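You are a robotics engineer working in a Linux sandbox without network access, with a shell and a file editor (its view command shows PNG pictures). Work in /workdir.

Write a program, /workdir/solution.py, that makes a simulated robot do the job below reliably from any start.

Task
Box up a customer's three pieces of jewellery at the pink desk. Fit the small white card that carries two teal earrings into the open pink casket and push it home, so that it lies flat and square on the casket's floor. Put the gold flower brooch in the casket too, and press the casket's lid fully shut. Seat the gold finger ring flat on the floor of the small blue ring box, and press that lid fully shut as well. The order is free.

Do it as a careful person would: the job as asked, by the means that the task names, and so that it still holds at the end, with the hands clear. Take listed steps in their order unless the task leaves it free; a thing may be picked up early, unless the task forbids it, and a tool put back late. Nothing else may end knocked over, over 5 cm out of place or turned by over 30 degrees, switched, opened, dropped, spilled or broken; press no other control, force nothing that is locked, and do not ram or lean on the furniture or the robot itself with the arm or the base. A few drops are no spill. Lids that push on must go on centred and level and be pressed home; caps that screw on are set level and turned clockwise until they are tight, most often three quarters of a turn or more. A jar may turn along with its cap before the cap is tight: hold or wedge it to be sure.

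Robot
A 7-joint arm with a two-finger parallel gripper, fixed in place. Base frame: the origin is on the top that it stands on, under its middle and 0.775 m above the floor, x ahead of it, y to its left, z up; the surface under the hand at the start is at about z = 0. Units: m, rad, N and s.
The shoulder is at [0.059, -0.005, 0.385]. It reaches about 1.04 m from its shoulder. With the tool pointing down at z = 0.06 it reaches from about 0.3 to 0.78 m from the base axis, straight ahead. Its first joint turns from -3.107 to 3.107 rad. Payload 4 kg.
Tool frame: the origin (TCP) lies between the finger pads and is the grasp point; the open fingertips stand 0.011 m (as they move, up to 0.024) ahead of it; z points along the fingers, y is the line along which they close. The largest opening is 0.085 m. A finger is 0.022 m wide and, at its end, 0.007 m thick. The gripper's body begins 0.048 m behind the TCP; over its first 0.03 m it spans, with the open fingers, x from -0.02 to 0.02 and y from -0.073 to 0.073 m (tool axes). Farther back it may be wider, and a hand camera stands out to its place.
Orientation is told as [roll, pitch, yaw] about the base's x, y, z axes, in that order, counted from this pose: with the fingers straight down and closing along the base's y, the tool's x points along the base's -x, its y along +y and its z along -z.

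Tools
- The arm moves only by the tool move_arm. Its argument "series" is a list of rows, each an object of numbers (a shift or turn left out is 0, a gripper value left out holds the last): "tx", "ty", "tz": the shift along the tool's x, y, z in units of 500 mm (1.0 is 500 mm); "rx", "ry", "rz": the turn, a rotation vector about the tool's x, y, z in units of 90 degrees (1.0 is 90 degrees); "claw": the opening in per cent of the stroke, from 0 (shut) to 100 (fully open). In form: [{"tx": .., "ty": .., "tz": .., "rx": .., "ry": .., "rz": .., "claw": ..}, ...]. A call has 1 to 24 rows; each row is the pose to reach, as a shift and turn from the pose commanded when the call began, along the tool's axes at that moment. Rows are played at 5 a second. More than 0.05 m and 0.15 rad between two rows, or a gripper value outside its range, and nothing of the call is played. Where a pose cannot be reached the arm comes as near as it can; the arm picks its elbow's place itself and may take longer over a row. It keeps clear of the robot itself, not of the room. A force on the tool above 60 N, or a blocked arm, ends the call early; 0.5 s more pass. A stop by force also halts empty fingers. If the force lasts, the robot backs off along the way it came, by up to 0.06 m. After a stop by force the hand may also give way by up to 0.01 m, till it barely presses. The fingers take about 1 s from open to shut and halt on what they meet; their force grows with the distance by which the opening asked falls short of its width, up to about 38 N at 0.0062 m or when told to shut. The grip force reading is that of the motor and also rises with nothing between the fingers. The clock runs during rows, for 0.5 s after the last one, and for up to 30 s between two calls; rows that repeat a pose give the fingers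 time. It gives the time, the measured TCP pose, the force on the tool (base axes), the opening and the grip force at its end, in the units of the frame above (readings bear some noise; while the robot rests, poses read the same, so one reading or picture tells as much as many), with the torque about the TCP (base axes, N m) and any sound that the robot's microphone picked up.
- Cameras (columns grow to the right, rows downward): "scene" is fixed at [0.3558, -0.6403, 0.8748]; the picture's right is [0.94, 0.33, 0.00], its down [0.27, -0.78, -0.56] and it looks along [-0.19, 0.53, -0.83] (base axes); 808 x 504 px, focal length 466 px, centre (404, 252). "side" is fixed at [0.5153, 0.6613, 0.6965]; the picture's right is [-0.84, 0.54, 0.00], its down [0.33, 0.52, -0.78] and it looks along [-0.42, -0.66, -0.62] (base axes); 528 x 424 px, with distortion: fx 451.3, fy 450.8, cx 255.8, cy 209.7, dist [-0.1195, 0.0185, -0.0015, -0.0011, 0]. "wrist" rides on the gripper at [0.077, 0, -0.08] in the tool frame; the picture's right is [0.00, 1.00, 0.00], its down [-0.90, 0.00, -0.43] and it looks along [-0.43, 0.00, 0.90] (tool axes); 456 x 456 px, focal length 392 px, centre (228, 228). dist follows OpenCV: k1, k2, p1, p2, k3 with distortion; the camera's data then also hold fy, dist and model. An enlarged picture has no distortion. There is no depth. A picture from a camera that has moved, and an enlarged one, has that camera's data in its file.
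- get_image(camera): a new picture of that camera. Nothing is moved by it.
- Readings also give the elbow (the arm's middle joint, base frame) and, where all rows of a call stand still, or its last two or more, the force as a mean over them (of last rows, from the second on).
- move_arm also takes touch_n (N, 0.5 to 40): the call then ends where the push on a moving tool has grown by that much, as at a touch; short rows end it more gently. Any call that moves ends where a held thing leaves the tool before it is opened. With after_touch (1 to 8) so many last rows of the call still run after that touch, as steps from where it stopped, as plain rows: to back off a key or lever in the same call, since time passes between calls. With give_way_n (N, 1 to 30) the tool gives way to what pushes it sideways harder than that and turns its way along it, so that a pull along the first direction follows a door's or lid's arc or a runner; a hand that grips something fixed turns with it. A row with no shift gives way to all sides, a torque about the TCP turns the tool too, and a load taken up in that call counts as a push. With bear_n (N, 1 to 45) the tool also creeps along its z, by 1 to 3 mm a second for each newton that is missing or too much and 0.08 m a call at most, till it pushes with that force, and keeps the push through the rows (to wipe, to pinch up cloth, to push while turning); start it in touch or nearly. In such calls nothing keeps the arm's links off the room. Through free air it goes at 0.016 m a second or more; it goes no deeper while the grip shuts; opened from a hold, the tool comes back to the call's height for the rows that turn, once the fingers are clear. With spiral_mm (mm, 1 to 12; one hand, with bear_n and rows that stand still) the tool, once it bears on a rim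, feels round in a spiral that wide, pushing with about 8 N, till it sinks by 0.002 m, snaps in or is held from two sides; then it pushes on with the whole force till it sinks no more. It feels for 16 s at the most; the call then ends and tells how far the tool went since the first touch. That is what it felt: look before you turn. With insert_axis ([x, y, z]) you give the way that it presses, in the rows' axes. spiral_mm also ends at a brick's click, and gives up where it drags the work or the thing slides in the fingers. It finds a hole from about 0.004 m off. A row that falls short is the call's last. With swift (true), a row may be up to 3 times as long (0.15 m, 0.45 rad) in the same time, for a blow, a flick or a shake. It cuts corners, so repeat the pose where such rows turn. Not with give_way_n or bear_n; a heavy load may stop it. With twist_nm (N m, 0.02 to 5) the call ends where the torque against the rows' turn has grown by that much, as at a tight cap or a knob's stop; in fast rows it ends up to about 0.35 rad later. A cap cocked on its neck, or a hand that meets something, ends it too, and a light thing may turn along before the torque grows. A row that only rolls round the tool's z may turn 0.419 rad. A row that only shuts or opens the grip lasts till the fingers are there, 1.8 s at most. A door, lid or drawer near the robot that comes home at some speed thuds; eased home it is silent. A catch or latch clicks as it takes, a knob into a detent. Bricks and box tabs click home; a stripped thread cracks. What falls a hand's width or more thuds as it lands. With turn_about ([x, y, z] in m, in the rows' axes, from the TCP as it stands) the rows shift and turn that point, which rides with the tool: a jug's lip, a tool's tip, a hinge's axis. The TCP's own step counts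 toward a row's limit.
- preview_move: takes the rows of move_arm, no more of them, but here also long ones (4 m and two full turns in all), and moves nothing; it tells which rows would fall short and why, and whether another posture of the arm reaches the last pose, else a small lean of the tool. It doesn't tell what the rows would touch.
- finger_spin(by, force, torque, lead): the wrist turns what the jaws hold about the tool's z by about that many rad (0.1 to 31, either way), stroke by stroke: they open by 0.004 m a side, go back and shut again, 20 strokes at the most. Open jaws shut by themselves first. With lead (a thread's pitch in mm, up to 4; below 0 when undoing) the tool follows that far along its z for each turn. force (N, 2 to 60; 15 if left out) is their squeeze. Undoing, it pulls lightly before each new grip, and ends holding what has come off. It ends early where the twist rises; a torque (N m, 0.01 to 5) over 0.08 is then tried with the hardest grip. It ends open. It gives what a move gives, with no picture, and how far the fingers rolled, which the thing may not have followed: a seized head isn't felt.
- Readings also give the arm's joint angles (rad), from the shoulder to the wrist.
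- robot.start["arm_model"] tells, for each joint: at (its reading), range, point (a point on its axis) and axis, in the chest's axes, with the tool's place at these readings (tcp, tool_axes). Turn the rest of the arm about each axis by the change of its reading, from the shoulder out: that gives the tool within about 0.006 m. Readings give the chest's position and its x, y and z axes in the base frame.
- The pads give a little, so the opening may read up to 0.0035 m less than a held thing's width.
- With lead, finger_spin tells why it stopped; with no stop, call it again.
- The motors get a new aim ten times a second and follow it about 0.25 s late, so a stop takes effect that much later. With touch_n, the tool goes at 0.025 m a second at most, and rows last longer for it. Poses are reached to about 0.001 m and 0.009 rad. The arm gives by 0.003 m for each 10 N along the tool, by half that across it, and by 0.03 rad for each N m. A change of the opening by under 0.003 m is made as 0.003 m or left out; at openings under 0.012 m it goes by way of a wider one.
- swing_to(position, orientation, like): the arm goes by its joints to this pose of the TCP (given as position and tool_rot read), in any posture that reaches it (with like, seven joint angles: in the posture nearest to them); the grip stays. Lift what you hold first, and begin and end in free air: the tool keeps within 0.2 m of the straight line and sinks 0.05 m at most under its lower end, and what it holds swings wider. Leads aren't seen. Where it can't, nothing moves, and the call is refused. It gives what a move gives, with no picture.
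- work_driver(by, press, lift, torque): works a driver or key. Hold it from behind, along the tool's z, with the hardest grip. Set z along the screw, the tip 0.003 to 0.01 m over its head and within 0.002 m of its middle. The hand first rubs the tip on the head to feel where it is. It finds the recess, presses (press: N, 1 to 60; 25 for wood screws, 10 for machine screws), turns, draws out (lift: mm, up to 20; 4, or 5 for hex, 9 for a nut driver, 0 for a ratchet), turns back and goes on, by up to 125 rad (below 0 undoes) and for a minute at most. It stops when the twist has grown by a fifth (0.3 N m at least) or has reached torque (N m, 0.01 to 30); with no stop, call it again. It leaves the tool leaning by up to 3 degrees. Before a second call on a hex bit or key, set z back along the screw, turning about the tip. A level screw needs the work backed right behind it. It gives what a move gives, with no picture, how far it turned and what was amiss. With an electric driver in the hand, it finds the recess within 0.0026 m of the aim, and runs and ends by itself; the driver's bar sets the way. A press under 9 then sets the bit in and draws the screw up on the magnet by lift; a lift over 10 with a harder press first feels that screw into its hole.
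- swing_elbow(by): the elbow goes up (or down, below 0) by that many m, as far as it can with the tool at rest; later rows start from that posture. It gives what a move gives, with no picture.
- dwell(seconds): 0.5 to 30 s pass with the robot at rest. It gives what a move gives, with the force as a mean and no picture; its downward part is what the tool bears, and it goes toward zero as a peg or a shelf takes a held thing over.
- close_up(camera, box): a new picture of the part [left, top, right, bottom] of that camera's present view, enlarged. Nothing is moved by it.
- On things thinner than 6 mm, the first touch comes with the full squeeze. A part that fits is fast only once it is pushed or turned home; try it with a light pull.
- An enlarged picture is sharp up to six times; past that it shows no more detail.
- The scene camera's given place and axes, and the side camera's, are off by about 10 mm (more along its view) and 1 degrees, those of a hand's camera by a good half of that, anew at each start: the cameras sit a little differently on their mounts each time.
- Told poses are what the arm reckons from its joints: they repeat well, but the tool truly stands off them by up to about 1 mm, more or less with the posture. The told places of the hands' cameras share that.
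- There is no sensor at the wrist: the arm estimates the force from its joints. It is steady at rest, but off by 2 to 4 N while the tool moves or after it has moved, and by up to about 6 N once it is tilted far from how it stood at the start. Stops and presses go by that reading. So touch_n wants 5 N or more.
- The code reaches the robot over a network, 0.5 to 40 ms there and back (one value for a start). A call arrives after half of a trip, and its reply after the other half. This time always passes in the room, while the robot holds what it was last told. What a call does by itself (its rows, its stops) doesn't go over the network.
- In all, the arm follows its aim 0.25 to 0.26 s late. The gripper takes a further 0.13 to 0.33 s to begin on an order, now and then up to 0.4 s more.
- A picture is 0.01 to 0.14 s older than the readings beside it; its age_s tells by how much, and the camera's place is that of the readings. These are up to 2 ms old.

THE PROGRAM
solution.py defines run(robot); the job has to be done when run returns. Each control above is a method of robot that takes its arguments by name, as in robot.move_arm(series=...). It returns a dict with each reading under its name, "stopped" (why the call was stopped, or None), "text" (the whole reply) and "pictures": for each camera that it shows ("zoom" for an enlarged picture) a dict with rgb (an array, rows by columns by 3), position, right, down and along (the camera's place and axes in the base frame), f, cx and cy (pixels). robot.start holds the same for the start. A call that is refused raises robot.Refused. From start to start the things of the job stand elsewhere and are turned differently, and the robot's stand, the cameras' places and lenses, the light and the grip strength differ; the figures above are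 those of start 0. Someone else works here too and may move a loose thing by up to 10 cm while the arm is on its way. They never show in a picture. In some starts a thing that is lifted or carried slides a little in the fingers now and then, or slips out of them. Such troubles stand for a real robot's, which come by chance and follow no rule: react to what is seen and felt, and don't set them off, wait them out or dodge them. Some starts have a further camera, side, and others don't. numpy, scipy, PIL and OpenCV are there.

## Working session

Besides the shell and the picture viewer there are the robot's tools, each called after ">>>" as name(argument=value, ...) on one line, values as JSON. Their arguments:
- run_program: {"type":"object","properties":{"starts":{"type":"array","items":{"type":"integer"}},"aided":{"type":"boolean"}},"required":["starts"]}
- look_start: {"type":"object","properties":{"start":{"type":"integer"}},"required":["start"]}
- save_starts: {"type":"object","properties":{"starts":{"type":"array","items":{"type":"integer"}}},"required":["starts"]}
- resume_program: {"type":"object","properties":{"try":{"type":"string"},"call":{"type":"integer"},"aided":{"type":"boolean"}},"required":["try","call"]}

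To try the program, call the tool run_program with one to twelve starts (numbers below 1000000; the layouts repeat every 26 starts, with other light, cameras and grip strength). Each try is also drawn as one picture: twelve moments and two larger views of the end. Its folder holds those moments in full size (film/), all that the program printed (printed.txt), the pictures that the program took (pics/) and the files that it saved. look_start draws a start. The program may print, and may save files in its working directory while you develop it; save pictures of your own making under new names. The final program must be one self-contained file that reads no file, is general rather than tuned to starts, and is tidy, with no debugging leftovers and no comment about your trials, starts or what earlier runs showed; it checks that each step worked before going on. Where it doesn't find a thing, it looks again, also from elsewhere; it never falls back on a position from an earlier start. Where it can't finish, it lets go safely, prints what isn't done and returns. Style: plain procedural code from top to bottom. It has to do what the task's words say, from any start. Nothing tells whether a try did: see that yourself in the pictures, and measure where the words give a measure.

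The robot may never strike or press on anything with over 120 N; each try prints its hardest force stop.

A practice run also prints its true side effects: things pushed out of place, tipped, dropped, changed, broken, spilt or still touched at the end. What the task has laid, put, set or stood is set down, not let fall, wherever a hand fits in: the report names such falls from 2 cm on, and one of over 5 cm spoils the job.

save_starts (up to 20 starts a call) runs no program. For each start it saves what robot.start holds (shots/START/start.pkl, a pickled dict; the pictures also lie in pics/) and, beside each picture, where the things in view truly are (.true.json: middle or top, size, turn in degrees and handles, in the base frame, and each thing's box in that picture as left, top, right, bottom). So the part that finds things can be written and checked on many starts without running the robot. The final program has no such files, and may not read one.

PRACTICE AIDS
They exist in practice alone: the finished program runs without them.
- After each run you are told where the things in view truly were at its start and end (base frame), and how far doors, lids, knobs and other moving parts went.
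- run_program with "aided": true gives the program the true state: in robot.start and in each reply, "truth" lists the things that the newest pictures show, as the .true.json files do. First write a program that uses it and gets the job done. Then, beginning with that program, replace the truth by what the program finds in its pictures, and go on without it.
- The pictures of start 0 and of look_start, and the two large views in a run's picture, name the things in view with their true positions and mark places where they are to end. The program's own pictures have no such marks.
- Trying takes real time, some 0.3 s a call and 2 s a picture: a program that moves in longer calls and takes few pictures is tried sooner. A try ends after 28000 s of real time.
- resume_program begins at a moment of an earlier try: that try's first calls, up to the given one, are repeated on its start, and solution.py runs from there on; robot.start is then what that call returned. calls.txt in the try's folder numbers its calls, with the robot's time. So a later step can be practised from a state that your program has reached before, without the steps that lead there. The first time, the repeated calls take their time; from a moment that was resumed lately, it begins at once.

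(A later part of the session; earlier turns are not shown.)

```bash
cd /workdir && cat src/a_head.py src/b_see.py
```

```text
"""Box up a ring, a brooch and an earring card, and shut the two boxes.

The wrist camera surveys the desk, is calibrated on the gripper's own fingers, and finds the
pieces, the boxes and the free space. Every grasp and every placing is then planned clear of the
surroundings, aimed with a fresh close look, made by touch and checked afterwards.

Lengths are in metres and angles in radians. A pose on the desk is (x, y, direction).
"""
from contextlib import suppress
from types import SimpleNamespace as Record

import cv2
import numpy as np
from scipy import ndimage
from scipy.optimize import least_squares
from scipy.spatial.transform import Rotation

# The robot and its stand.
ARM_AXIS = np.array([0.06, 0.0])
SHOULDER_HEIGHT = 0.385
WRIST_BACK, WRIST_NEAREST, WRIST_REACH = 0.3095, 0.247, 0.70
MAX_AZIMUTH = np.radians(99)
MAX_TWIST = 2.7
STROKE = 0.085
PAD_HALF, PAD_THICK = 0.011, 0.0063
POLE = np.array([-0.066, 0.186])
STAND = [((0.010, 0.0555, 0.0875), (0.107, 0.175, 0.0175)),
         ((0.0, 0.0, 0.035), (0.10, 0.10, 0.035)),
         ((*ARM_AXIS, 0.3), (0.046, 0.046, 0.2)),
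         ((*POLE, 0.5), (0.028, 0.028, 0.4))]
LENS = np.array([0.077, 0.0, -0.0798])
LENS_AXES = np.array([[0.0, 1.0, 0.0], [-0.9029, 0.0, -0.4298], [-0.4298, 0.0, 0.9029]]).T
FINGERS_DOWN = np.diag([-1.0, 1.0, -1.0])
UP = np.array([0.0, 0.0, 1.0])
HOVER = 0.065

# The boxes: x points from the middle to the hinge; half is the outer half size.
WALL = 0.003
LID_OPEN = np.radians(100)
BOXES = {
    'ring box': Record(half=np.array([0.024, 0.024]), floor=0.012, rim=0.020, lid=0.018),
    'casket': Record(half=np.array([0.040, 0.0575]), floor=0.024, rim=0.040, lid=0.0215),
}

# The pieces: x runs along the card towards its lettering. The pads come down at the opening, close
# at the gap over the desk, take the piece at hold on its x and stand grip apart; push (N) sends it home.
PIECES = {
    'ring': Record(box='ring box', half=np.array([0.012, 0.012]), height=0.006, round=True,
                   opening=0.036, gap=0.0008, hold=0.0, grip=0.022, push=8),
    'brooch': Record(box='casket', half=np.array([0.020, 0.020]), height=0.010, round=True,
                     opening=0.054, gap=0.0012, hold=0.0, grip=0.038, push=0),
    'card': Record(box='casket', half=np.array([0.0325, 0.025]), height=0.009, round=False,
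                   opening=0.044, gap=0.0022, hold=-0.007, grip=0.030, push=15),
}

# The work.
PITCHES = np.radians(np.arange(-35, 36, 5))  # how the hand may lean to take a piece
LEANS = np.radians(np.arange(-15, 16, 5))    # how it may lean to push something
RELEASE = 0.004                              # how much the fingers open to let go
BOX_PLAY = 0.005                             # how much wider than a piece they may be inside a box
CARD_SHIFT, CARD_HOME = 0.019, 0.0115        # where the card goes in and ends up, from the casket's middle
RING_PLAY = 0.005                            # how far off its box's middle the ring can't lean on a wall
BOX_SLIDE = 0.033                            # how far the ring box is slid if its lid is over the ring
LID_PUSHES = (18, 30)                        # N

# The desk's brightness, redness and blueness in plain light, and the map of what stands on it.
DESK_TINT = np.array([4.75, 0.53, 0.12])
CELL, MAP_HALF, MAP_TOP = 0.004, 0.8, 0.24
MAP_SIZE = round(2 * MAP_HALF / CELL)
MAP_RADII = CELL * np.arange(6)
MAX_VIEWS = 40

# The score from which a thing counts as seen, and from which a sighting is worth a closer look.
SEEN, LIKELY = 0.65, 0.35


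class Trouble(Exception):
    """A step did not go as it should have."""


# ---------------------------------------------------------------------------------- geometry

def wrap(angle):
    return (angle + np.pi) % (2 * np.pi) - np.pi


def ramp(value, low, high):
    return np.clip((value - low) / (high - low), 0, 1)


def turn(axis, angle):
    """Rotation matrices about one axis, for one angle or an array of them."""
    angle = np.asarray(angle, float)
    vectors = angle.reshape(-1, 1) * np.eye(3)['xyz'.index(axis)]
    return Rotation.from_rotvec(vectors).as_matrix().reshape(angle.shape + (3, 3))


def placed(points, pose):
    """Points of a thing in the base frame, for one pose or an array of poses."""
    pose = np.asarray(pose)
    return points @ turn('z', -pose[..., 2]) + (pose * [1, 1, 0])[..., None, :]


def lattice(*axes):
    return np.stack(np.meshgrid(*axes, indexing='ij'), -1).reshape(-1, len(axes))


def circle(radius, z, count=16, first=0.0, last=2 * np.pi):
    angles = np.linspace(first, last, count, endpoint=False)
    return np.c_[radius * np.cos(angles), radius * np.sin(angles), np.full(count, z)]


def side(half, z, index, count=8, share=0.8):
    """Points along one side of a level rectangle: 0 is the +x side, then anticlockwise."""
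    along = np.linspace(-share, share, count)
    x, y = [(1, along), (along, 1), (-1, along), (along, -1)][index]
    return np.stack(np.broadcast_arrays(x * half[0], y * half[1], z), -1)


def fingertip(opening):
    """How far the fingertips stand ahead of the TCP at this opening."""
    return np.sqrt(0.0575 ** 2 - (0.037 - (0.0853 - opening) / 2) ** 2) - 0.033


def lid_frame(box, angle):
    """The hinge and the lid's axes in the frame of its box; the shut lid lies along -x."""
    return np.array([box.half[0], 0, box.rim + 0.001]), turn('y', angle)


def relative(pose, frame):
    """The place of a pose in the frame of another."""
    return (pose[:2] - frame[:2]) @ turn('z', frame[2])[:2, :2]


def inside(job, box, pose, margin=0.0):
    return (abs(relative(pose, job.poses[box])) < BOXES[box].half - WALL - margin).all()


def open_boxes(job):
    return [box for box in BOXES if box in job.poses and job.lids[box] > 0]


def floor_under(job, pose):
    """The height of what a piece at this pose lies on: the floor of a box, or the desk."""
    return max([BOXES[box].floor for box in open_boxes(job) if inside(job, box, pose)], default=0.0)


def box_solids(name, pose, lid_angle):
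    """The walls and the lid of a box, each as (centre, axes, half size)."""
    box = BOXES[name]
    (x, y), z = box.half, box.rim / 2
    hinge, lid_axes = lid_frame(box, lid_angle)
    parts = [((sign * (x - WALL / 2), 0, z), np.eye(3), (WALL / 2, y, z)) for sign in (-1, 1)]
    parts += [((0, sign * (y - WALL / 2), z), np.eye(3), (x, WALL / 2, z)) for sign in (-1, 1)]
    parts.append((hinge + lid_axes @ [-x, 0, box.lid / 2], lid_axes, (x + 0.001, y, box.lid / 2)))
    return [(placed(np.array([centre]), pose)[0], turn('z', pose[2]) @ axes, np.array(half))
            for centre, axes, half in parts]


def solids(job, without=None):
    """The stand and the boxes that have been found."""
    found = [(np.array(centre), np.eye(3), np.array(half)) for centre, half in STAND]
    for name in BOXES:
        if name in job.poses and name != without:
            found += box_solids(name, job.poses[name], job.lids[name])
    return found


def hidden(points, eye, blocks):
    """Whether one of the blocks stands between the eye and each point."""
    covered = np.zeros(np.broadcast(points, eye).shape[:-1], bool)
    for centre, axes, half in blocks:
        start = (eye - centre) @ axes
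        way = (points - eye) @ axes + 1e-12
        near, far = (-half - start) / way, (half - start) / way
        enter, leave = np.minimum(near, far).max(-1), np.maximum(near, far).min(-1)
        covered = covered | ((enter < leave) & (leave > 0) & (enter < 0.99))
    return covered


# ------------------------------------------------------------------------------------ seeing

def make_view(picture, blocks, cast):
    """A picture with its camera's data, its colour cast, and the blocks that hide parts of it."""
    return Record(rgb=np.array(picture['rgb'], np.uint8), cast=cast, blocks=blocks, peaks={},
                  eye=np.array(picture['position']), focal=picture['f'],
                  axes=np.array([picture['right'], picture['down'], picture['along']]).T,
                  centre=np.array([picture['cx'], picture['cy']]) - 0.5)


def shades_of(view):
    """Each pixel's brightness, redness and blueness on a logarithmic scale, without the cast."""
    red, green, blue = np.log(cv2.GaussianBlur(view.rgb.astype(np.float32), (0, 0), 0.7) + 6).transpose(2, 0, 1)
    return np.dstack([green, red - green, blue - green]) - view.cast


def colours_of(view):
    """How much each pixel is of each colour."""
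    light, red, blue = np.ascontiguousarray(shades_of(view).transpose(2, 0, 1))
    gold = ramp(-blue, 0.05, 0.45) * ramp(red, -0.1, 0.05)
    return {
        'gold': gold,
        'wine or gold': np.maximum(ramp(red, 0.45, 0.65) * ramp(blue, -0.1, 0.0), gold),
        'teal': ramp(-red, 0.1, 0.5) * ramp(blue, 0.35, 0.15),
        'blue': ramp(blue, 0.1, 0.3) * ramp(red, 0.1, -0.1),
        'pale': ramp(abs(red), 0.35, 0.2) * ramp(abs(blue + 0.05), 0.45, 0.25),
        'light': light,
        'warm': -blue,
        'brass': -blue - 0.5 * light,
    }


def colour_cast(views):
    """How far the light and the camera put the desk, the commonest pink thing, off its own tint."""
    pixels = np.vstack([np.dstack([shades_of(view) + view.cast, view.rgb[..., 0]])[::4, ::4].reshape(-1, 4)
                        for view in views])
    pink = pixels[(pixels[:, 1] > 0.1) & (pixels[:, 2] > -0.1) & (pixels[:, 3] > 80) & (pixels[:, 3] < 245)]
    if len(pink) < 100:
        return np.zeros(3, np.float32)
    desk = pink[pink[:, 1] > np.percentile(pink[:, 1], 75) - 0.17]
    return (np.median(desk[:, :3], 0) - DESK_TINT).astype(np.float32)


def project(view, points):
    local = (points - view.eye) @ view.axes
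    return local[..., :2] / np.maximum(local[..., 2:], 1e-3) * view.focal + view.centre


def in_picture(view, points, border=2):
    pixels = project(view, points)
    return ((pixels > border) & (pixels < np.array(view.rgb.shape[1::-1]) - 1 - border)).all(-1)


def sample(image, pixels):
    pixels = pixels.astype(np.float32)
    return cv2.remap(image, pixels[..., 0], pixels[..., 1], cv2.INTER_LINEAR)


def from_above(view, image, corner, cell, size, z):
    """The image laid on the level z, as a square array indexed by x and y from the corner."""
    plane = np.array([[0, cell, corner[0]], [cell, 0, corner[1]], [0, 0, z]])
    plane[:, 2] -= view.eye
    camera = np.array([[view.focal, 0, view.centre[0]], [0, view.focal, view.centre[1]], [0, 0, 1]])
    warp = camera @ view.axes.T @ plane
    laid = cv2.warpPerspective(image, warp, (size, size), flags=cv2.INTER_LINEAR | cv2.WARP_INVERSE_MAP)
    steps = np.arange(size, dtype=np.float32)
    return laid * (warp[2, 0] * steps + warp[2, 1] * steps[:, None] + warp[2, 2] > 0)


def calibrate(views, opening):
    """The wrist camera's shift and turn on its mount, from the fingers' outline on the desk."""
    redness = np.max([view.rgb[..., 0] * np.exp(-view.cast[1]) - view.rgb[..., 1] for view in views], 0)
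    desk = cv2.GaussianBlur(redness, (0, 0), 0.7) > 0.55 * np.median(redness)
    distance = ndimage.distance_transform_edt(desk) - ndimage.distance_transform_edt(~desk)
    distance = cv2.GaussianBlur(distance - 0.5 * np.sign(distance), (0, 0), 1.0)
    inner, tip = opening / 2, fingertip(opening)
    outline = np.vstack([
        lattice([PAD_HALF], inner + np.linspace(0.001, 0.005, 6), [tip - 0.0039]),
        lattice(np.linspace(-0.004, 0.004, 6), [inner], [tip]),
        lattice([-PAD_HALF], [inner], tip - np.linspace(0.007, 0.022, 8)),
        lattice([PAD_HALF], [inner + PAD_THICK], tip - np.linspace(0.0045, 0.0065, 2))])
    outline = np.vstack([outline, outline * [1, -1, 1]])

    def misfit(fix):
        lens = Record(eye=LENS + fix[:3], axes=Rotation.from_rotvec(fix[3:]).as_matrix() @ LENS_AXES,
                      focal=views[0].focal, centre=views[0].centre)
        off = ndimage.map_coordinates(distance, project(lens, outline).T[::-1], order=1, mode='nearest')
        return np.r_[off / 1.5, fix[:3] @ LENS_AXES / [0.004, 0.004, 0.008], fix[3:] / 0.006]

    fix = np.zeros(6)
    for scale in (10, 3, 1):
        fix = least_squares(misfit, fix, loss='soft_l1', f_scale=scale, x_scale=0.001).x
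    if np.mean(misfit(fix) ** 2) > 0.8:
        raise Trouble('the fingers did not stand out against the desk')
    return fix


def correct(view, fix):
    """Move a wrist view's camera to where the calibration puts it."""
    tool = view.axes @ LENS_AXES.T
    view.eye = view.eye + tool @ fix[:3]
    view.axes = tool @ Rotation.from_rotvec(fix[3:]).as_matrix() @ LENS_AXES
    return view


def marks(name):
    """What a thing looks like: tests, each a colour, a constant and weighted sets of points.

    A test comes to about 1 on the thing and to 0 or less elsewhere.
    """
    arcs = [(k * np.pi / 3, (k + 1) * np.pi / 3) for k in range(6)]
    if name == 'ring':
        band, hole, outside = (circle(radius, 0.004) for radius in (0.0095, 0.003, 0.014))
        tests = [('brass', 0, (2.6, circle(0.0095, 0.004, 4, *arc)), (-1.3, circle(0.014, 0.004, 4, *arc)),
                  (-1.3, circle(0.004, 0.004, 4, *arc))) for arc in arcs]
        tests += [('warm', 0, (6, band), (-6, outside)), ('warm', 1.2, (6, outside), (-6, hole)),
                  ('light', 1.1, (2.5, outside), (-2.5, hole)), ('gold', 1.2, (-1.5, outside))]
        return tests + [('gold', 1.5, (5, outside), (-5, np.roll(outside, k, 0)[[0, 1, 8, 9]])) for k in (0, 2, 4, 6)]
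    if name == 'brooch':
        tests = [('gold', 0, (1.1, circle(0.0165, 0.005, 6, *arc)), (-1.1, circle(0.023, 0.005, 6, *arc)))
                 for arc in arcs]
        return tests + [('gold', 0, (1.2, circle(0.010, 0.007)))]
    if name == 'card':
        drops = [lattice(np.linspace(-0.013, 0.001, 5), [y], [0.005]) for y in (-0.0107, 0.0107)]
        studs = lattice([0.0105], [-0.0107, 0.0107], [0.003])
        tests = [('teal', 0, (1.1, drop), (-1.1, drop + [0, y, 0])) for drop in drops for y in (-0.009, 0.009)]
        tests.append(('gold', 0, (1.7, studs), (-1.7, studs - [0.03, 0, 0])))
        return tests + [('pale', 0, (1.0, side(PIECES[name].half - 0.004, 0.001, k))) for k in range(4)]
    box = BOXES[name]
    hinge, lid_axes = lid_frame(box, LID_OPEN - np.linspace(0, 0.01 / box.half[0] / 2, 5))
    clasp = hinge + np.vstack([lid_axes @ [-2 * box.half[0] - 0.002, y, 0.003] for y in (-0.003, 0.003)])
    beside = np.vstack([clasp + [0, y, 0] for y in (-0.018, 0.018)])
    tests = [('gold', 0, (4.5, clasp), (-4.5, beside))]
    for k in (1, 2, 3):
        rim = side(box.half - WALL / 2, box.rim, k)
        if name == 'ring box':
            tests.append(('blue', 0, (1.3, rim), (-1.3, side(box.half + 0.012, box.rim, k))))
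        else:
            within, lining = (side(box.half - steps * WALL, box.rim, k) for steps in (3, 6))
            tests += [('light', 0, (1.6, rim), (-1.6, within)), ('wine or gold', 0, (1.1, lining))]
    if name == 'ring box':
        lining = lattice([-0.013, -0.004], [-0.013, 0, 0.013], [box.floor])
        return tests + [('pale', 0, (1.0, lining)), ('blue', 0, (1.6, beside))]
    front = hinge + lattice([-2 * box.half[0]], np.linspace(-0.045, 0.045, 10), [0.012]) @ lid_axes[1].T
    return tests + [('wine or gold', 1.4, (-2.5, front))]


def scan(view, name, centre, reach, base=0.0, cell=0.002):
    """The poses within reach of the centre that best fit a thing's marks, as (score, pose), best first."""
    tests, colours = marks(name), colours_of(view)
    border = int(0.085 / cell)
    count = 2 * int(reach / cell) + 1
    corner = np.asarray(centre[:2]) - cell * (count // 2 + border)
    blur = max(0.3, 0.4 * cell * view.focal / (view.eye[2] - base))
    layers = {}

    def mean(colour, points, direction):
        key = colour, points[0, 2]
        if key not in layers:
            image = cv2.GaussianBlur(colours[colour], (0, 0), blur)
            layers[key] = from_above(view, image, corner, cell, count + 2 * border, base + key[1])
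        shifts = np.round(placed(points, (0, 0, direction))[:, :2] / cell).astype(int) + border
        return sum(layers[key][i:i + count, j:j + count] for i, j in shifts) / len(shifts)

    scores, directions = np.zeros((2, count, count))
    is_round = name in PIECES and PIECES[name].round
    for direction in [0.0] if is_round else np.radians(np.arange(0, 360, 5)):
        total = 0
        for colour, constant, *terms in tests:
            value = constant + sum(weight * mean(colour, points, direction) for weight, points in terms)
            total = total + 1 / np.maximum(value, 0.03)
        directions[len(tests) / total > scores] = direction
        scores = np.maximum(scores, len(tests) / total)
    whole = from_above(view, np.ones_like(colours['pale']), corner + cell * border, cell, count, base)
    scores *= ndimage.minimum_filter(whole, int(0.03 / cell), mode='nearest') > 0.9
    peaks = []
    for _ in range(3):
        index = np.unravel_index(scores.argmax(), scores.shape)
        peaks.append((scores[index], np.r_[corner + cell * (border + np.array(index)), directions[index]]))
        cv2.circle(scores, (int(index[1]), int(index[0])), int(0.03 / cell), 0, -1)
    return peaks


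def outline(name):
    """Points on a thing's level edges and the outward direction at each."""
    box = BOXES.get(name)
    if name == 'card':
        rectangles = [(PIECES[name].half, 0.001)]
    elif name == 'ring box':
        rectangles = [(box.half, box.rim), (box.half, 0.0)]
    else:
        rectangles = [(box.half, box.rim), (box.half - WALL, box.rim), (box.half - WALL, box.floor)]
    points = [side(half, z, k, 14, 1 - 0.004 / max(half)) for half, z in rectangles for k in range(4)]
    normals = [np.tile(circle(1, 0, 4)[k], (14, 1)) for _ in rectangles for k in range(4)]
    return np.vstack(points), np.vstack(normals)


def fit_edges(view, name, pose, blocks, base=0.0, spread=(0.002, 0.002, 0.04)):
    """Settle a pose on the edges that can be seen, with some play in size; also gives their crispness (0 to 1)."""
    points, normals = outline(name)
    points = points + [0, 0, base]
    seen = np.ones(len(points), bool)
    image = shades_of(view) if name == 'casket' else colours_of(view)['pale' if name == 'card' else 'blue']
    if name == 'ring box':
        # Its silhouette is the foot of the walls that face the camera and the rim of the others.
        facing = ((view.eye - placed(points, pose)) * placed(normals, pose * [0, 0, 1])).sum(1) > 0
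        seen = facing == (points[:, 2] == 0)
    if name in BOXES:
        seen &= (normals[:, 0] < 0.5) | (points[:, 2] == BOXES[name].floor)
    for shift in (-0.0005, 0.0005):
        where = placed(points + [0, 0, 0.0008] + shift * normals, pose)
        seen &= in_picture(view, where, 12) & ~hidden(where, view.eye, blocks)
    if seen.sum() < 14:
        return pose, 0.0
    points, normals = points[seen], normals[seen]
    pixel = (view.eye[2] - base) / view.focal
    random = np.random.default_rng(0)
    guess, cover = np.r_[pose, 1.0], np.diag(np.square([*spread, 0.015]))
    for gap in np.geomspace(0.0014, max(0.0004, pixel), 10):
        blurred = cv2.GaussianBlur(image, (0, 0), 0.6 * gap / pixel)
        trials = random.multivariate_normal(guess, cover, 600)
        sized = points * np.c_[trials[:, 3], trials[:, 3], np.ones(len(trials))][:, None]
        inner, outer = [sample(blurred, project(view, placed(sized + shift * normals, trials[:, :3])))
                        for shift in (-gap, gap)]
        contrast = np.linalg.norm(inner - outer, axis=-1) if image.ndim == 3 else inner - outer
        crisp = np.tanh(contrast / 0.4).mean(1)
        doubt = 20 * (trials[:, 3] - 1) ** 2 + 15 * np.linalg.norm(trials[:, :2] - pose[:2], axis=1)
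        best = trials[np.argsort(doubt - crisp)[:30]]
        guess, cover = best.mean(0), 0.75 * np.cov(best.T) + 0.25 * cover
    return guess[:3], crisp.max()
```

```bash
cd /workdir && cat src/c_map.py src/d_move.py
```

```text
# -------------------------------------------------------------------------------- free space

def bare_desk(job, view):
    """The pixels that show smooth pink desk, rather than clutter, a box or the robot."""
    shades = shades_of(view)
    light, red, blue = (cv2.GaussianBlur(shades, (0, 0), 0.8) - DESK_TINT).transpose(2, 0, 1)
    grain = cv2.blur(abs(shades[..., 0] - cv2.GaussianBlur(shades[..., 0], (0, 0), 2)), (5, 5))
    rich = red > np.where(view.rgb[..., 0] > 248, -0.3, -0.13)
    bare = rich & (red < 0.25) & (abs(blue + 0.02) < 0.1) & (light > -1.5) & (grain < 0.04)
    rows, columns = bare.shape
    pixels = lattice(np.arange(1.5, rows, 4), np.arange(1.5, columns, 4))[:, ::-1]
    rays = np.c_[(pixels - view.centre) / view.focal, np.ones(len(pixels))] @ view.axes.T
    ground = view.eye - rays * view.eye[2] / np.minimum(rays[:, 2:], -0.2)
    covered = hidden(ground, view.eye, solids(job) + view.blocks) | (rays[:, 2] > -0.2)
    covered = cv2.dilate(covered.reshape(-1, len(np.arange(1.5, columns, 4))).astype(np.uint8), None)
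    bare &= cv2.resize(covered, (columns, rows)) == 0
    return cv2.morphologyEx(bare.astype(np.float32), cv2.MORPH_OPEN, np.ones((5, 5), np.uint8))


def carve(job, view):
    """Lower the map wherever this view looks through to the bare desk."""
    bare = bare_desk(job, view)
    for z in np.arange(0, min(MAP_TOP, view.eye[2] - 0.05), 0.006):
        through = from_above(view, bare, (-MAP_HALF, -MAP_HALF), CELL, MAP_SIZE, z) > 0.9
        job.carved[through & (job.carved > z)] = z


def recarve(job):
    job.carved = np.full((MAP_SIZE, MAP_SIZE), MAP_TOP, np.float32)
    for view in job.views:
        carve(job, view)


def cells_of(points):
    index = np.clip(np.round((points[..., :2] + MAP_HALF) / CELL).astype(int), 0, MAP_SIZE - 1)
    return index[..., 0], index[..., 1]


def bare_share(job, centre, radius):
    """How much of a circle on the desk has been seen bare."""
    return np.mean(job.carved[cells_of(circle(radius, 0, 24)[:, :2] + centre[:2])] == 0)


def update_heights(job):
    """The desk's extent, and the clutter's greatest height within each of MAP_RADII of each cell."""
    bare = cv2.morphologyEx((job.carved == 0).astype(np.uint8), cv2.MORPH_OPEN, np.ones((4, 4), np.uint8))
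    parts = ndimage.label(cv2.dilate(bare, np.ones((5, 5), np.uint8)))[0] * bare
    largest = parts == np.bincount(parts[parts > 0]).argmax()
    corners = cv2.boxPoints(cv2.minAreaRect(cv2.findNonZero(largest.astype(np.uint8))))
    job.desk = cv2.fillConvexPoly(np.zeros_like(bare), corners.round().astype(np.int32), 1) > 0
    # What has not been seen is taller far away, and empty only off the desk's edge by the arm or by a piece.
    steps = CELL * np.arange(MAP_SIZE) - MAP_HALF
    far = np.hypot(steps[:, None] - ARM_AXIS[0], steps - ARM_AXIS[1]) > 0.55
    for _, pose in (job.last_seen[name] for name in PIECES if name in job.last_seen):
        far &= job.desk | (np.hypot(steps[:, None] - pose[0], steps - pose[1]) > 0.2)
    heights = np.where(far, 1.5 * job.carved, job.desk * job.carved)
    known = [((*STAND[0][0][:2], 0), np.add(STAND[0][1][:2], 0.008))]
    for name, pose in job.poses.items():
        if name in BOXES:
            behind = 0.4 * BOXES[name].half[0] + BOXES[name].lid
            middle = placed(np.array([[behind / 2, 0, 0]]), pose)[0]
            known.append(((*middle[:2], pose[2]), BOXES[name].half + [behind / 2 + 0.008, 0.008]))
        else:
            known.append((pose, PIECES[name].half + 0.008))
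    for pose, (x, y) in known:
        corners = placed(np.array([[x, y, 0], [-x, y, 0], [-x, -y, 0], [x, -y, 0]]), pose)
        cv2.fillConvexPoly(heights, np.stack(cells_of(corners)[::-1], -1).astype(np.int32), 0)
    heights = cv2.morphologyEx(heights, cv2.MORPH_OPEN, np.ones((3, 3), np.uint8))
    job.heights = [cv2.dilate(heights, cv2.getStructuringElement(cv2.MORPH_ELLIPSE, (2 * k + 1, 2 * k + 1)))
                   for k in range(len(MAP_RADII))]


def rim_of(name):
    """Points round a piece, in its own frame."""
    piece = PIECES[name]
    return circle(piece.half[0], 0, 12) if piece.round else lattice(*[[-1, 0, 1]] * 2, [0]) * [*piece.half, 0]


def held_corners(held):
    """Points round the piece in the fingers, in the tool frame."""
    level = placed(rim_of(held.name), (0, 0, held.turned)) + held.offset
    return level @ held.lean


def hand_shape(opening, held=None):
    """Points on the outside of the hand in the tool frame, each followed by the margin it wants."""
    inner, tip = opening / 2, fingertip(opening)
    knuckle = np.array([0.061, -0.0635]) + opening / STROKE * np.array([0.007, -0.0235])
    finger = np.array([[PAD_HALF, inner, tip, 0.003],
                       [PAD_HALF, inner + PAD_THICK, tip, 0.003],
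                       [PAD_HALF, inner + PAD_THICK, tip - 0.0062, 0.003],
                       [0.0075, inner + 0.0135, tip - 0.0062, 0.003],
                       [0.0075, inner + 0.0135, tip - 0.034, 0.004],
                       [0.0135, inner + 0.031, tip - 0.048, 0.008],
                       [0.0135, *knuckle, 0.010],
                       [0.0195, 0.0375, -0.1, 0.010]])
    profile = np.vstack([finger[:3], *[np.linspace(a, b, 3, endpoint=False) for a, b in zip(finger[3:], finger[4:])],
                         np.linspace(finger[2], [PAD_HALF, inner + PAD_THICK, tip - 0.0375, 0.004], 4)[1:],
                         np.linspace([0.0195, inner + 0.007, tip - 0.04, 0.006], [0.0195, 0.013, -0.078, 0.01], 3)])
    parts = [profile * [x, y, 1, 1] for x in (-1, 0, 1) for y in (-1, 1)]
    bulky = [circle(0.0375, z, 12) for z in (-0.078, -0.105, -0.13)]
    bulky += [circle(0.046, z, 12) for z in (-0.155, -0.19, -0.23, -0.27)]
    bulky.append(LENS + lattice([-0.021, 0, 0.021], [-0.021, 0, 0.021], [-0.025, 0.005]) @ LENS_AXES.T)
    bulky.append(lattice([0.08], [-0.045, 0, 0.045], [-0.15, -0.2]))
    bulky.append(lattice([-0.05, -0.063], [-0.019, 0, 0.019], [-0.083, -0.12]))
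    parts += [np.c_[points, np.full(len(points), 0.012)] for points in bulky]
    if held:
        corners = held_corners(held)
        parts.append(np.c_[corners, np.full(len(corners), 0.003)])
    return np.vstack(parts)


def hand_blocks(job):
    """What the fingers and the piece in them hide from the wrist camera, as (centre, axes, half size)."""
    inner, tip = job.opening / 2, fingertip(job.opening)
    finger = [((0, inner + 0.0032, tip - 0.019), (0.0115, 0.004, 0.0195)),
              ((0, inner + 0.008, tip - 0.025), (0.008, 0.007, 0.0195)),
              ((0, inner + 0.018, tip - 0.058), (0.02, 0.018, 0.022))]
    blocks = [(job.tcp + job.tool @ np.multiply(centre, [1, sign, 1]), job.tool, np.array(half))
              for centre, half in finger for sign in (-1, 1)]
    if job.held:
        base, pose = held_pose(job)
        half = np.r_[PIECES[job.held.name].half + 0.003, 0.0003]
        blocks.append((np.r_[pose[:2], base], turn('z', pose[2]), half))
    return blocks


def crowding(job, tcps, tools, shape, room=0.0, without=None):
    """How far the hand intrudes on its margins at each pose: 0 is clear, 1 is touching."""
    points = (tcps[..., None, :] + shape[:, :3] @ np.swapaxes(tools, -1, -2)).astype(np.float32)
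    cells = cells_of(points)
    gap = np.full(points.shape[:-1], 1.0)
    for radius, heights in zip(MAP_RADII, job.heights):
        top = heights[cells]
        gap = np.minimum(gap, np.where(top > 0, np.hypot(radius, np.maximum(points[..., 2] - top, 0)), 1))
    for centre, axes, half in solids(job, without):
        beyond = abs((points - centre) @ axes) - half
        gap = np.minimum(gap, np.linalg.norm(np.maximum(beyond, 0), axis=-1) + np.minimum(beyond.max(-1), 0))
    intrusion = np.maximum(1 - gap / (shape[:, 3] + room), 0) ** 2
    return intrusion.max(-1) + 5 * intrusion.mean(-1)


# ------------------------------------------------------------------------------------ moving

def attitude(heading, pitch, roll):
    """Tool axes with the camera towards the heading; a positive pitch lifts the camera's side."""
    return turn('z', np.add(heading, np.pi)) @ FINGERS_DOWN @ turn('y', pitch) @ turn('x', roll)


def angle_between(tools, other):
    return np.arccos(np.clip(((tools * other).sum((-1, -2)) - 1) / 2, -1, 1))


def posture(tcps, tools):
    """Tool poses as the arm takes them: the wrist's radius and azimuth, height, twist and lean."""
    wrist = tcps[..., :2] - WRIST_BACK * tools[..., :2, 2] - ARM_AXIS
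    azimuth = np.arctan2(wrist[..., 1], wrist[..., 0])
    local = turn('z', -azimuth) @ tools
    x, z = local[..., 0], local[..., 2]
    level = x + x[..., 2:] / (1 - z[..., 2:]) * (z - UP)
    twist = np.arctan2(level[..., 1], level[..., 0])
    return np.stack([np.linalg.norm(wrist, axis=-1), azimuth, tcps[..., 2], twist, z[..., 0], z[..., 1]], -1)


def tool_poses(postures):
    radius, azimuth, height, twist, outward, across = postures.T
    z = np.c_[outward, across, -np.sqrt(1 - outward ** 2 - across ** 2)]
    level = np.c_[np.cos(twist), np.sin(twist), 0 * twist]
    x = level - (level * z).sum(1, keepdims=True) / (1 - z[:, 2:]) * (z - UP)
    tools = turn('z', azimuth) @ np.stack([x, np.cross(z, x), z], -1)
    wrist = ARM_AXIS + radius[:, None] * np.c_[np.cos(azimuth), np.sin(azimuth)]
    return np.c_[wrist + WRIST_BACK * tools[:, :2, 2], height], tools


def tool_pose(values):
    tcps, tools = tool_poses(np.array([values]))
    return tcps[0], tools[0]


def farthest(height):
    """The wrist's greatest radius with the TCP at this height."""
    return np.sqrt(WRIST_REACH ** 2 - (height + WRIST_BACK - SHOULDER_HEIGHT) ** 2)


def lowest(tools, opening):
    """How far the lowest corner of the pads lies under the TCP."""
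    corners = lattice([-PAD_HALF, PAD_HALF], np.array([-1, 1]) * (opening / 2 + PAD_THICK), [fingertip(opening)])
    return -(tools[..., 2, :] @ corners.T).min(-1)


def shut_fingers(tools, way):
    """Where the TCP is from the lower front edge of the shut fingers as they push this level way."""
    front = abs(way @ tools)[:, :2] @ [PAD_HALF, PAD_THICK]
    return np.outer(lowest(tools, 0), UP) - np.outer(front, way) - fingertip(0) * tools[:, :, 2] * [1, 1, 0]


def held_pose(job):
    """The height and the pose of the piece in the fingers, as far as they are known."""
    level = job.tool @ job.held.lean.T
    middle = job.tcp + level @ job.held.offset
    return middle[2], np.r_[middle[:2], np.arctan2(level[1, 0], level[0, 0]) + job.held.turned]


def note(job, reply):
    """Keep the robot's newest readings."""
    job.tcp = np.array(reply['position'], float)
    job.tool = Rotation.from_euler('xyz', reply['tool_rot']).as_matrix() @ FINGERS_DOWN
    job.opening = min(max(reply['gripper_width'], 0.0), STROKE)
    job.joints = np.array(reply['joint angles'], float)
    return reply.get('stopped')


def command(job, control, **arguments):
    """Give the robot one order; gives the reason if it was stopped on the way."""
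    try:
        stopped = note(job, getattr(job.robot, control)(**arguments))
    except job.robot.Refused as refusal:
        raise Trouble(f'{control} was refused: {refusal}')
    if stopped and job.held:
        note(job, job.robot.dwell(seconds=0.6))
    if job.held and job.opening < PIECES[job.held.name].grip - 0.008:
        name = job.held.name
        job.last_seen[name] = 0.0, held_pose(job)[1]
        job.held = job.chosen = None
        raise Trouble(f'the {name} slipped out of the fingers')
    return stopped


def rows_for(job, tcps, tools):
    """Poses as the rows of a move from where the tool is."""
    shifts = (tcps - job.tcp) @ job.tool / 0.5
    turns = Rotation.from_matrix(job.tool.T @ tools).as_rotvec() / (np.pi / 2)
    return [dict(zip(('tx', 'ty', 'tz', 'rx', 'ry', 'rz'), row)) for row in np.c_[shifts, turns].tolist()]


def can_reach(job, tcp, tool):
    """Whether some posture of the arm takes this pose without meeting the robot's own body."""
    reply = job.robot.preview_move(series=rows_for(job, tcp[None], tool[None]))
    return 'no clear posture' not in reply['text']


def play(job, tcps, tools, **options):
    """Move through these poses; gives the reason if the move was stopped on the way."""
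    for first in range(0, len(tcps), 24):
        rows = rows_for(job, tcps[first:first + 24], tools[first:first + 24])
        stopped = command(job, 'move_arm', series=rows, **options)
        if stopped:
            return stopped
    return None


def straight(job, tcp, tool, step=0.02, **options):
    swing = Rotation.from_matrix(job.tool.T @ tool).as_rotvec()
    count = int(max(np.linalg.norm(tcp - job.tcp) / step, np.linalg.norm(swing) / 0.08)) + 1
    shares = np.linspace(0, 1, count + 1)[1:, None]
    return play(job, job.tcp + shares * (tcp - job.tcp),
                job.tool @ Rotation.from_rotvec(shares * swing).as_matrix(), **options)


def feel(job, tcp, tool, step=0.001, force=6):
    """Go straight towards a pose; tells whether something firm was met on the way."""
    while straight(job, tcp, tool, step, touch_n=force):
        stop = job.tcp
        if np.linalg.norm(tcp - stop) < 0.0015:
            return False
        probe = stop + (tcp - stop) * min(1, 0.005 / np.linalg.norm(tcp - stop))
        if straight(job, probe, tool, 0.001, touch_n=force) and np.linalg.norm(job.tcp - stop) < 0.0015:
            return True
    return False


def set_fingers(job, opening):
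    if abs(opening - job.opening) > 0.002:
        command(job, 'move_arm', series=[{'claw': 100 * min(opening / STROKE, 1)}])


def glide(start, end, step):
    """Poses between two postures, no farther apart than the step."""
    tcps, tools = tool_poses(np.linspace(start, end, 9))
    shifts, turns = np.linalg.norm(np.diff(tcps, axis=0), axis=1), angle_between(tools[1:], tools[:-1])
    longest = max(shifts.max(), turns.max() / 3.3)
    return tool_poses(np.linspace(start, end, int(8 * longest / step) + 2)[1:])


def drawn_back(tcp, tool, height):
    """The posture reached by drawing the tool back along its axis to this height."""
    result = posture(tcp + tool[:, 2] * max(height - tcp[2], 0) / tool[2, 2], tool)
    result[0] = np.clip(result[0], WRIST_NEAREST, farthest(result[2]))
    return result


def cross(job, tcp, tool):
    """Go up, across and down to a pose; a piece is carried as low as the way allows."""
    start, end = posture(job.tcp, job.tool), posture(tcp, tool)
    low = min(job.tcp[2], tcp[2])
    if not job.held:
        low = min(0.22, low + 0.8 * max(np.linalg.norm(tcp - job.tcp) + 0.1 * abs(end[3] - start[3]) - 0.02, 0))
    shape = hand_shape(job.opening, job.held)
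    ways = []
    for height in np.arange(low, max(low, 1.5 * MAP_TOP) + 0.03, 0.015):
        rise, fall = drawn_back(job.tcp, job.tool, height), drawn_back(tcp, tool, height)
        crowded = crowding(job, *glide(rise, fall, 0.015), shape, room=0.01).max()
        ways.append((crowded + 2 * height, [rise, fall, end]))
        if crowded == 0:
            break
    for goal in min(ways, key=lambda option: option[0])[1]:
        here = posture(job.tcp, job.tool)
        if abs(goal - here)[:3].max() > 0.004 or abs(goal - here).max() > 0.02:
            sinking = goal[2] < min(here[2] - 0.004, 0.2)
            stopped = play(job, *glide(here, goal, 0.016 if sinking else 0.028 if job.held else 0.036))
            if stopped:
                raise Trouble(f'the arm was stopped: {stopped}')
        if abs(job.joints[2]) > 0.8 and abs(job.joints[1]) > 0.3:
            command(job, 'swing_elbow', by=0.3)
        if np.linalg.norm(tool_pose(goal)[0] - job.tcp) > 0.03:
            raise Trouble('the arm fell short of its way')


def swing_in_place(job, like):
    """Take the present pose again with joint angles like these; the arm stays as it is if it finds no way."""
    orientation = Rotation.from_matrix(job.tool @ FINGERS_DOWN).as_euler('xyz')
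    with suppress(job.robot.Refused):
        note(job, job.robot.swing_to(position=job.tcp.tolist(), orientation=orientation.tolist(), like=like.tolist()))


def unwind(job):
    """In the free air by the arm, raise the elbow and turn back a shoulder or wrist that has flipped over."""
    _, azimuth, _, twist = posture(job.tcp, job.tool)[:4]
    if abs(job.joints[2]) > 2.0:
        cross(job, *tool_pose([0.26, azimuth, 0.337, twist, 0.34, 0]))
        swing_in_place(job, job.joints - job.joints[2] * np.array([1, 0, 1, 0, 0, 0, 0]))
    cross(job, *tool_pose([0.26, azimuth, 0.26, twist, 0.34, 0]))
    command(job, 'swing_elbow', by=0.3)
    if abs(job.joints[4]) > np.pi / 2:
        swing_in_place(job, wrap(job.joints * [1, 1, 1, 1, 1, -1, 1] + [0, 0, 0, 0, np.pi, 0, np.pi]))


def travel(job, tcp, tool):
    """Go to a pose, first unwinding the arm if a joint might run out of range on the way."""
    twist = posture(tcp, tool)[3] - posture(job.tcp, job.tool)[3]
    if abs(job.joints[2]) > 2.0 or abs(job.joints[6] + twist) > 3.0 and abs(twist) > 0.3:
        unwind(job)
    cross(job, tcp, tool)
    for _ in range(3):
        off = np.linalg.norm(tcp - job.tcp) + 0.1 * angle_between(tool, job.tool)
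        if off < 0.0025 or straight(job, tcp, tool):
            break
    if off > 0.005:
        unwind(job)
        raise Trouble('the arm could not reach its pose')


def choose(job, tools, routes, costs, shape, without=None):
    """The option that is within reach, clear of its surroundings and cheapest: (cost, index)."""
    radius, azimuth, height, twist = np.moveaxis(posture(routes, tools[:, None])[..., :4], -1, 0)
    reachable = (radius >= WRIST_NEAREST) & (radius < farthest(height)) \
        & (azimuth < MAX_AZIMUTH) & (abs(twist) < MAX_TWIST)
    costs = costs + 0.3 * ramp(abs(twist[:, 0]), 2.0, MAX_TWIST)
    costs = costs + 0.05 * abs(twist[:, 0] - posture(job.tcp, job.tool)[3])
    for tool in job.tried:
        costs = costs + ramp(angle_between(tools, tool), 0.5, 0.0)
    order = np.argsort(costs)
    order = order[reachable.all(1)[order] & np.isfinite(costs[order])]
    best = np.inf, None
    for first in range(0, len(order), 16):
        batch = order[first:first + 16]
        if costs[batch[0]] >= best[0]:
            break
        stations = np.concatenate([routes[batch], (routes[batch, 1:] + routes[batch, :-1]) / 2], 1)
        totals = costs[batch] + 6 * crowding(job, stations, tools[batch, None], shape, without=without).max(1)
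        if totals.min() < best[0]:
            best = totals.min(), batch[totals.argmin()]
    return best


def choose_route(job, tools, routes, costs, shape, without):
    """The index of the best route whose lowest point the arm can take."""
    costs = costs.copy()
    for _ in range(40):
        index = choose(job, tools, routes, costs, shape, without)[1]
        if index is None:
            break
        if can_reach(job, min(routes[index], key=lambda tcp: tcp[2]) - 0.005 * UP, tools[index]):
            return index
        costs[index] = np.inf
    raise Trouble('no way of holding the hand is within reach')


def line_up(job, options, opening, look, without=None):
    """Go to the start of the best route and look again there, until the route holds good."""
    for _ in range(4):
        tools, routes, costs = options()
        index = choose_route(job, tools, routes, costs, hand_shape(opening, job.held), without)
        job.chosen = tools[index]
        travel(job, routes[index, 0], tools[index])
        if not job.held:
            set_fingers(job, opening)
        look()
        tool, route = (values[index] for values in options()[:2])
        if np.linalg.norm(route[0] - job.tcp) < 0.006 and angle_between(tool, job.tool) < 0.1:
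            straight(job, route[0], tool)
            return route, tool
    raise Trouble('things did not stay where they were seen')
```

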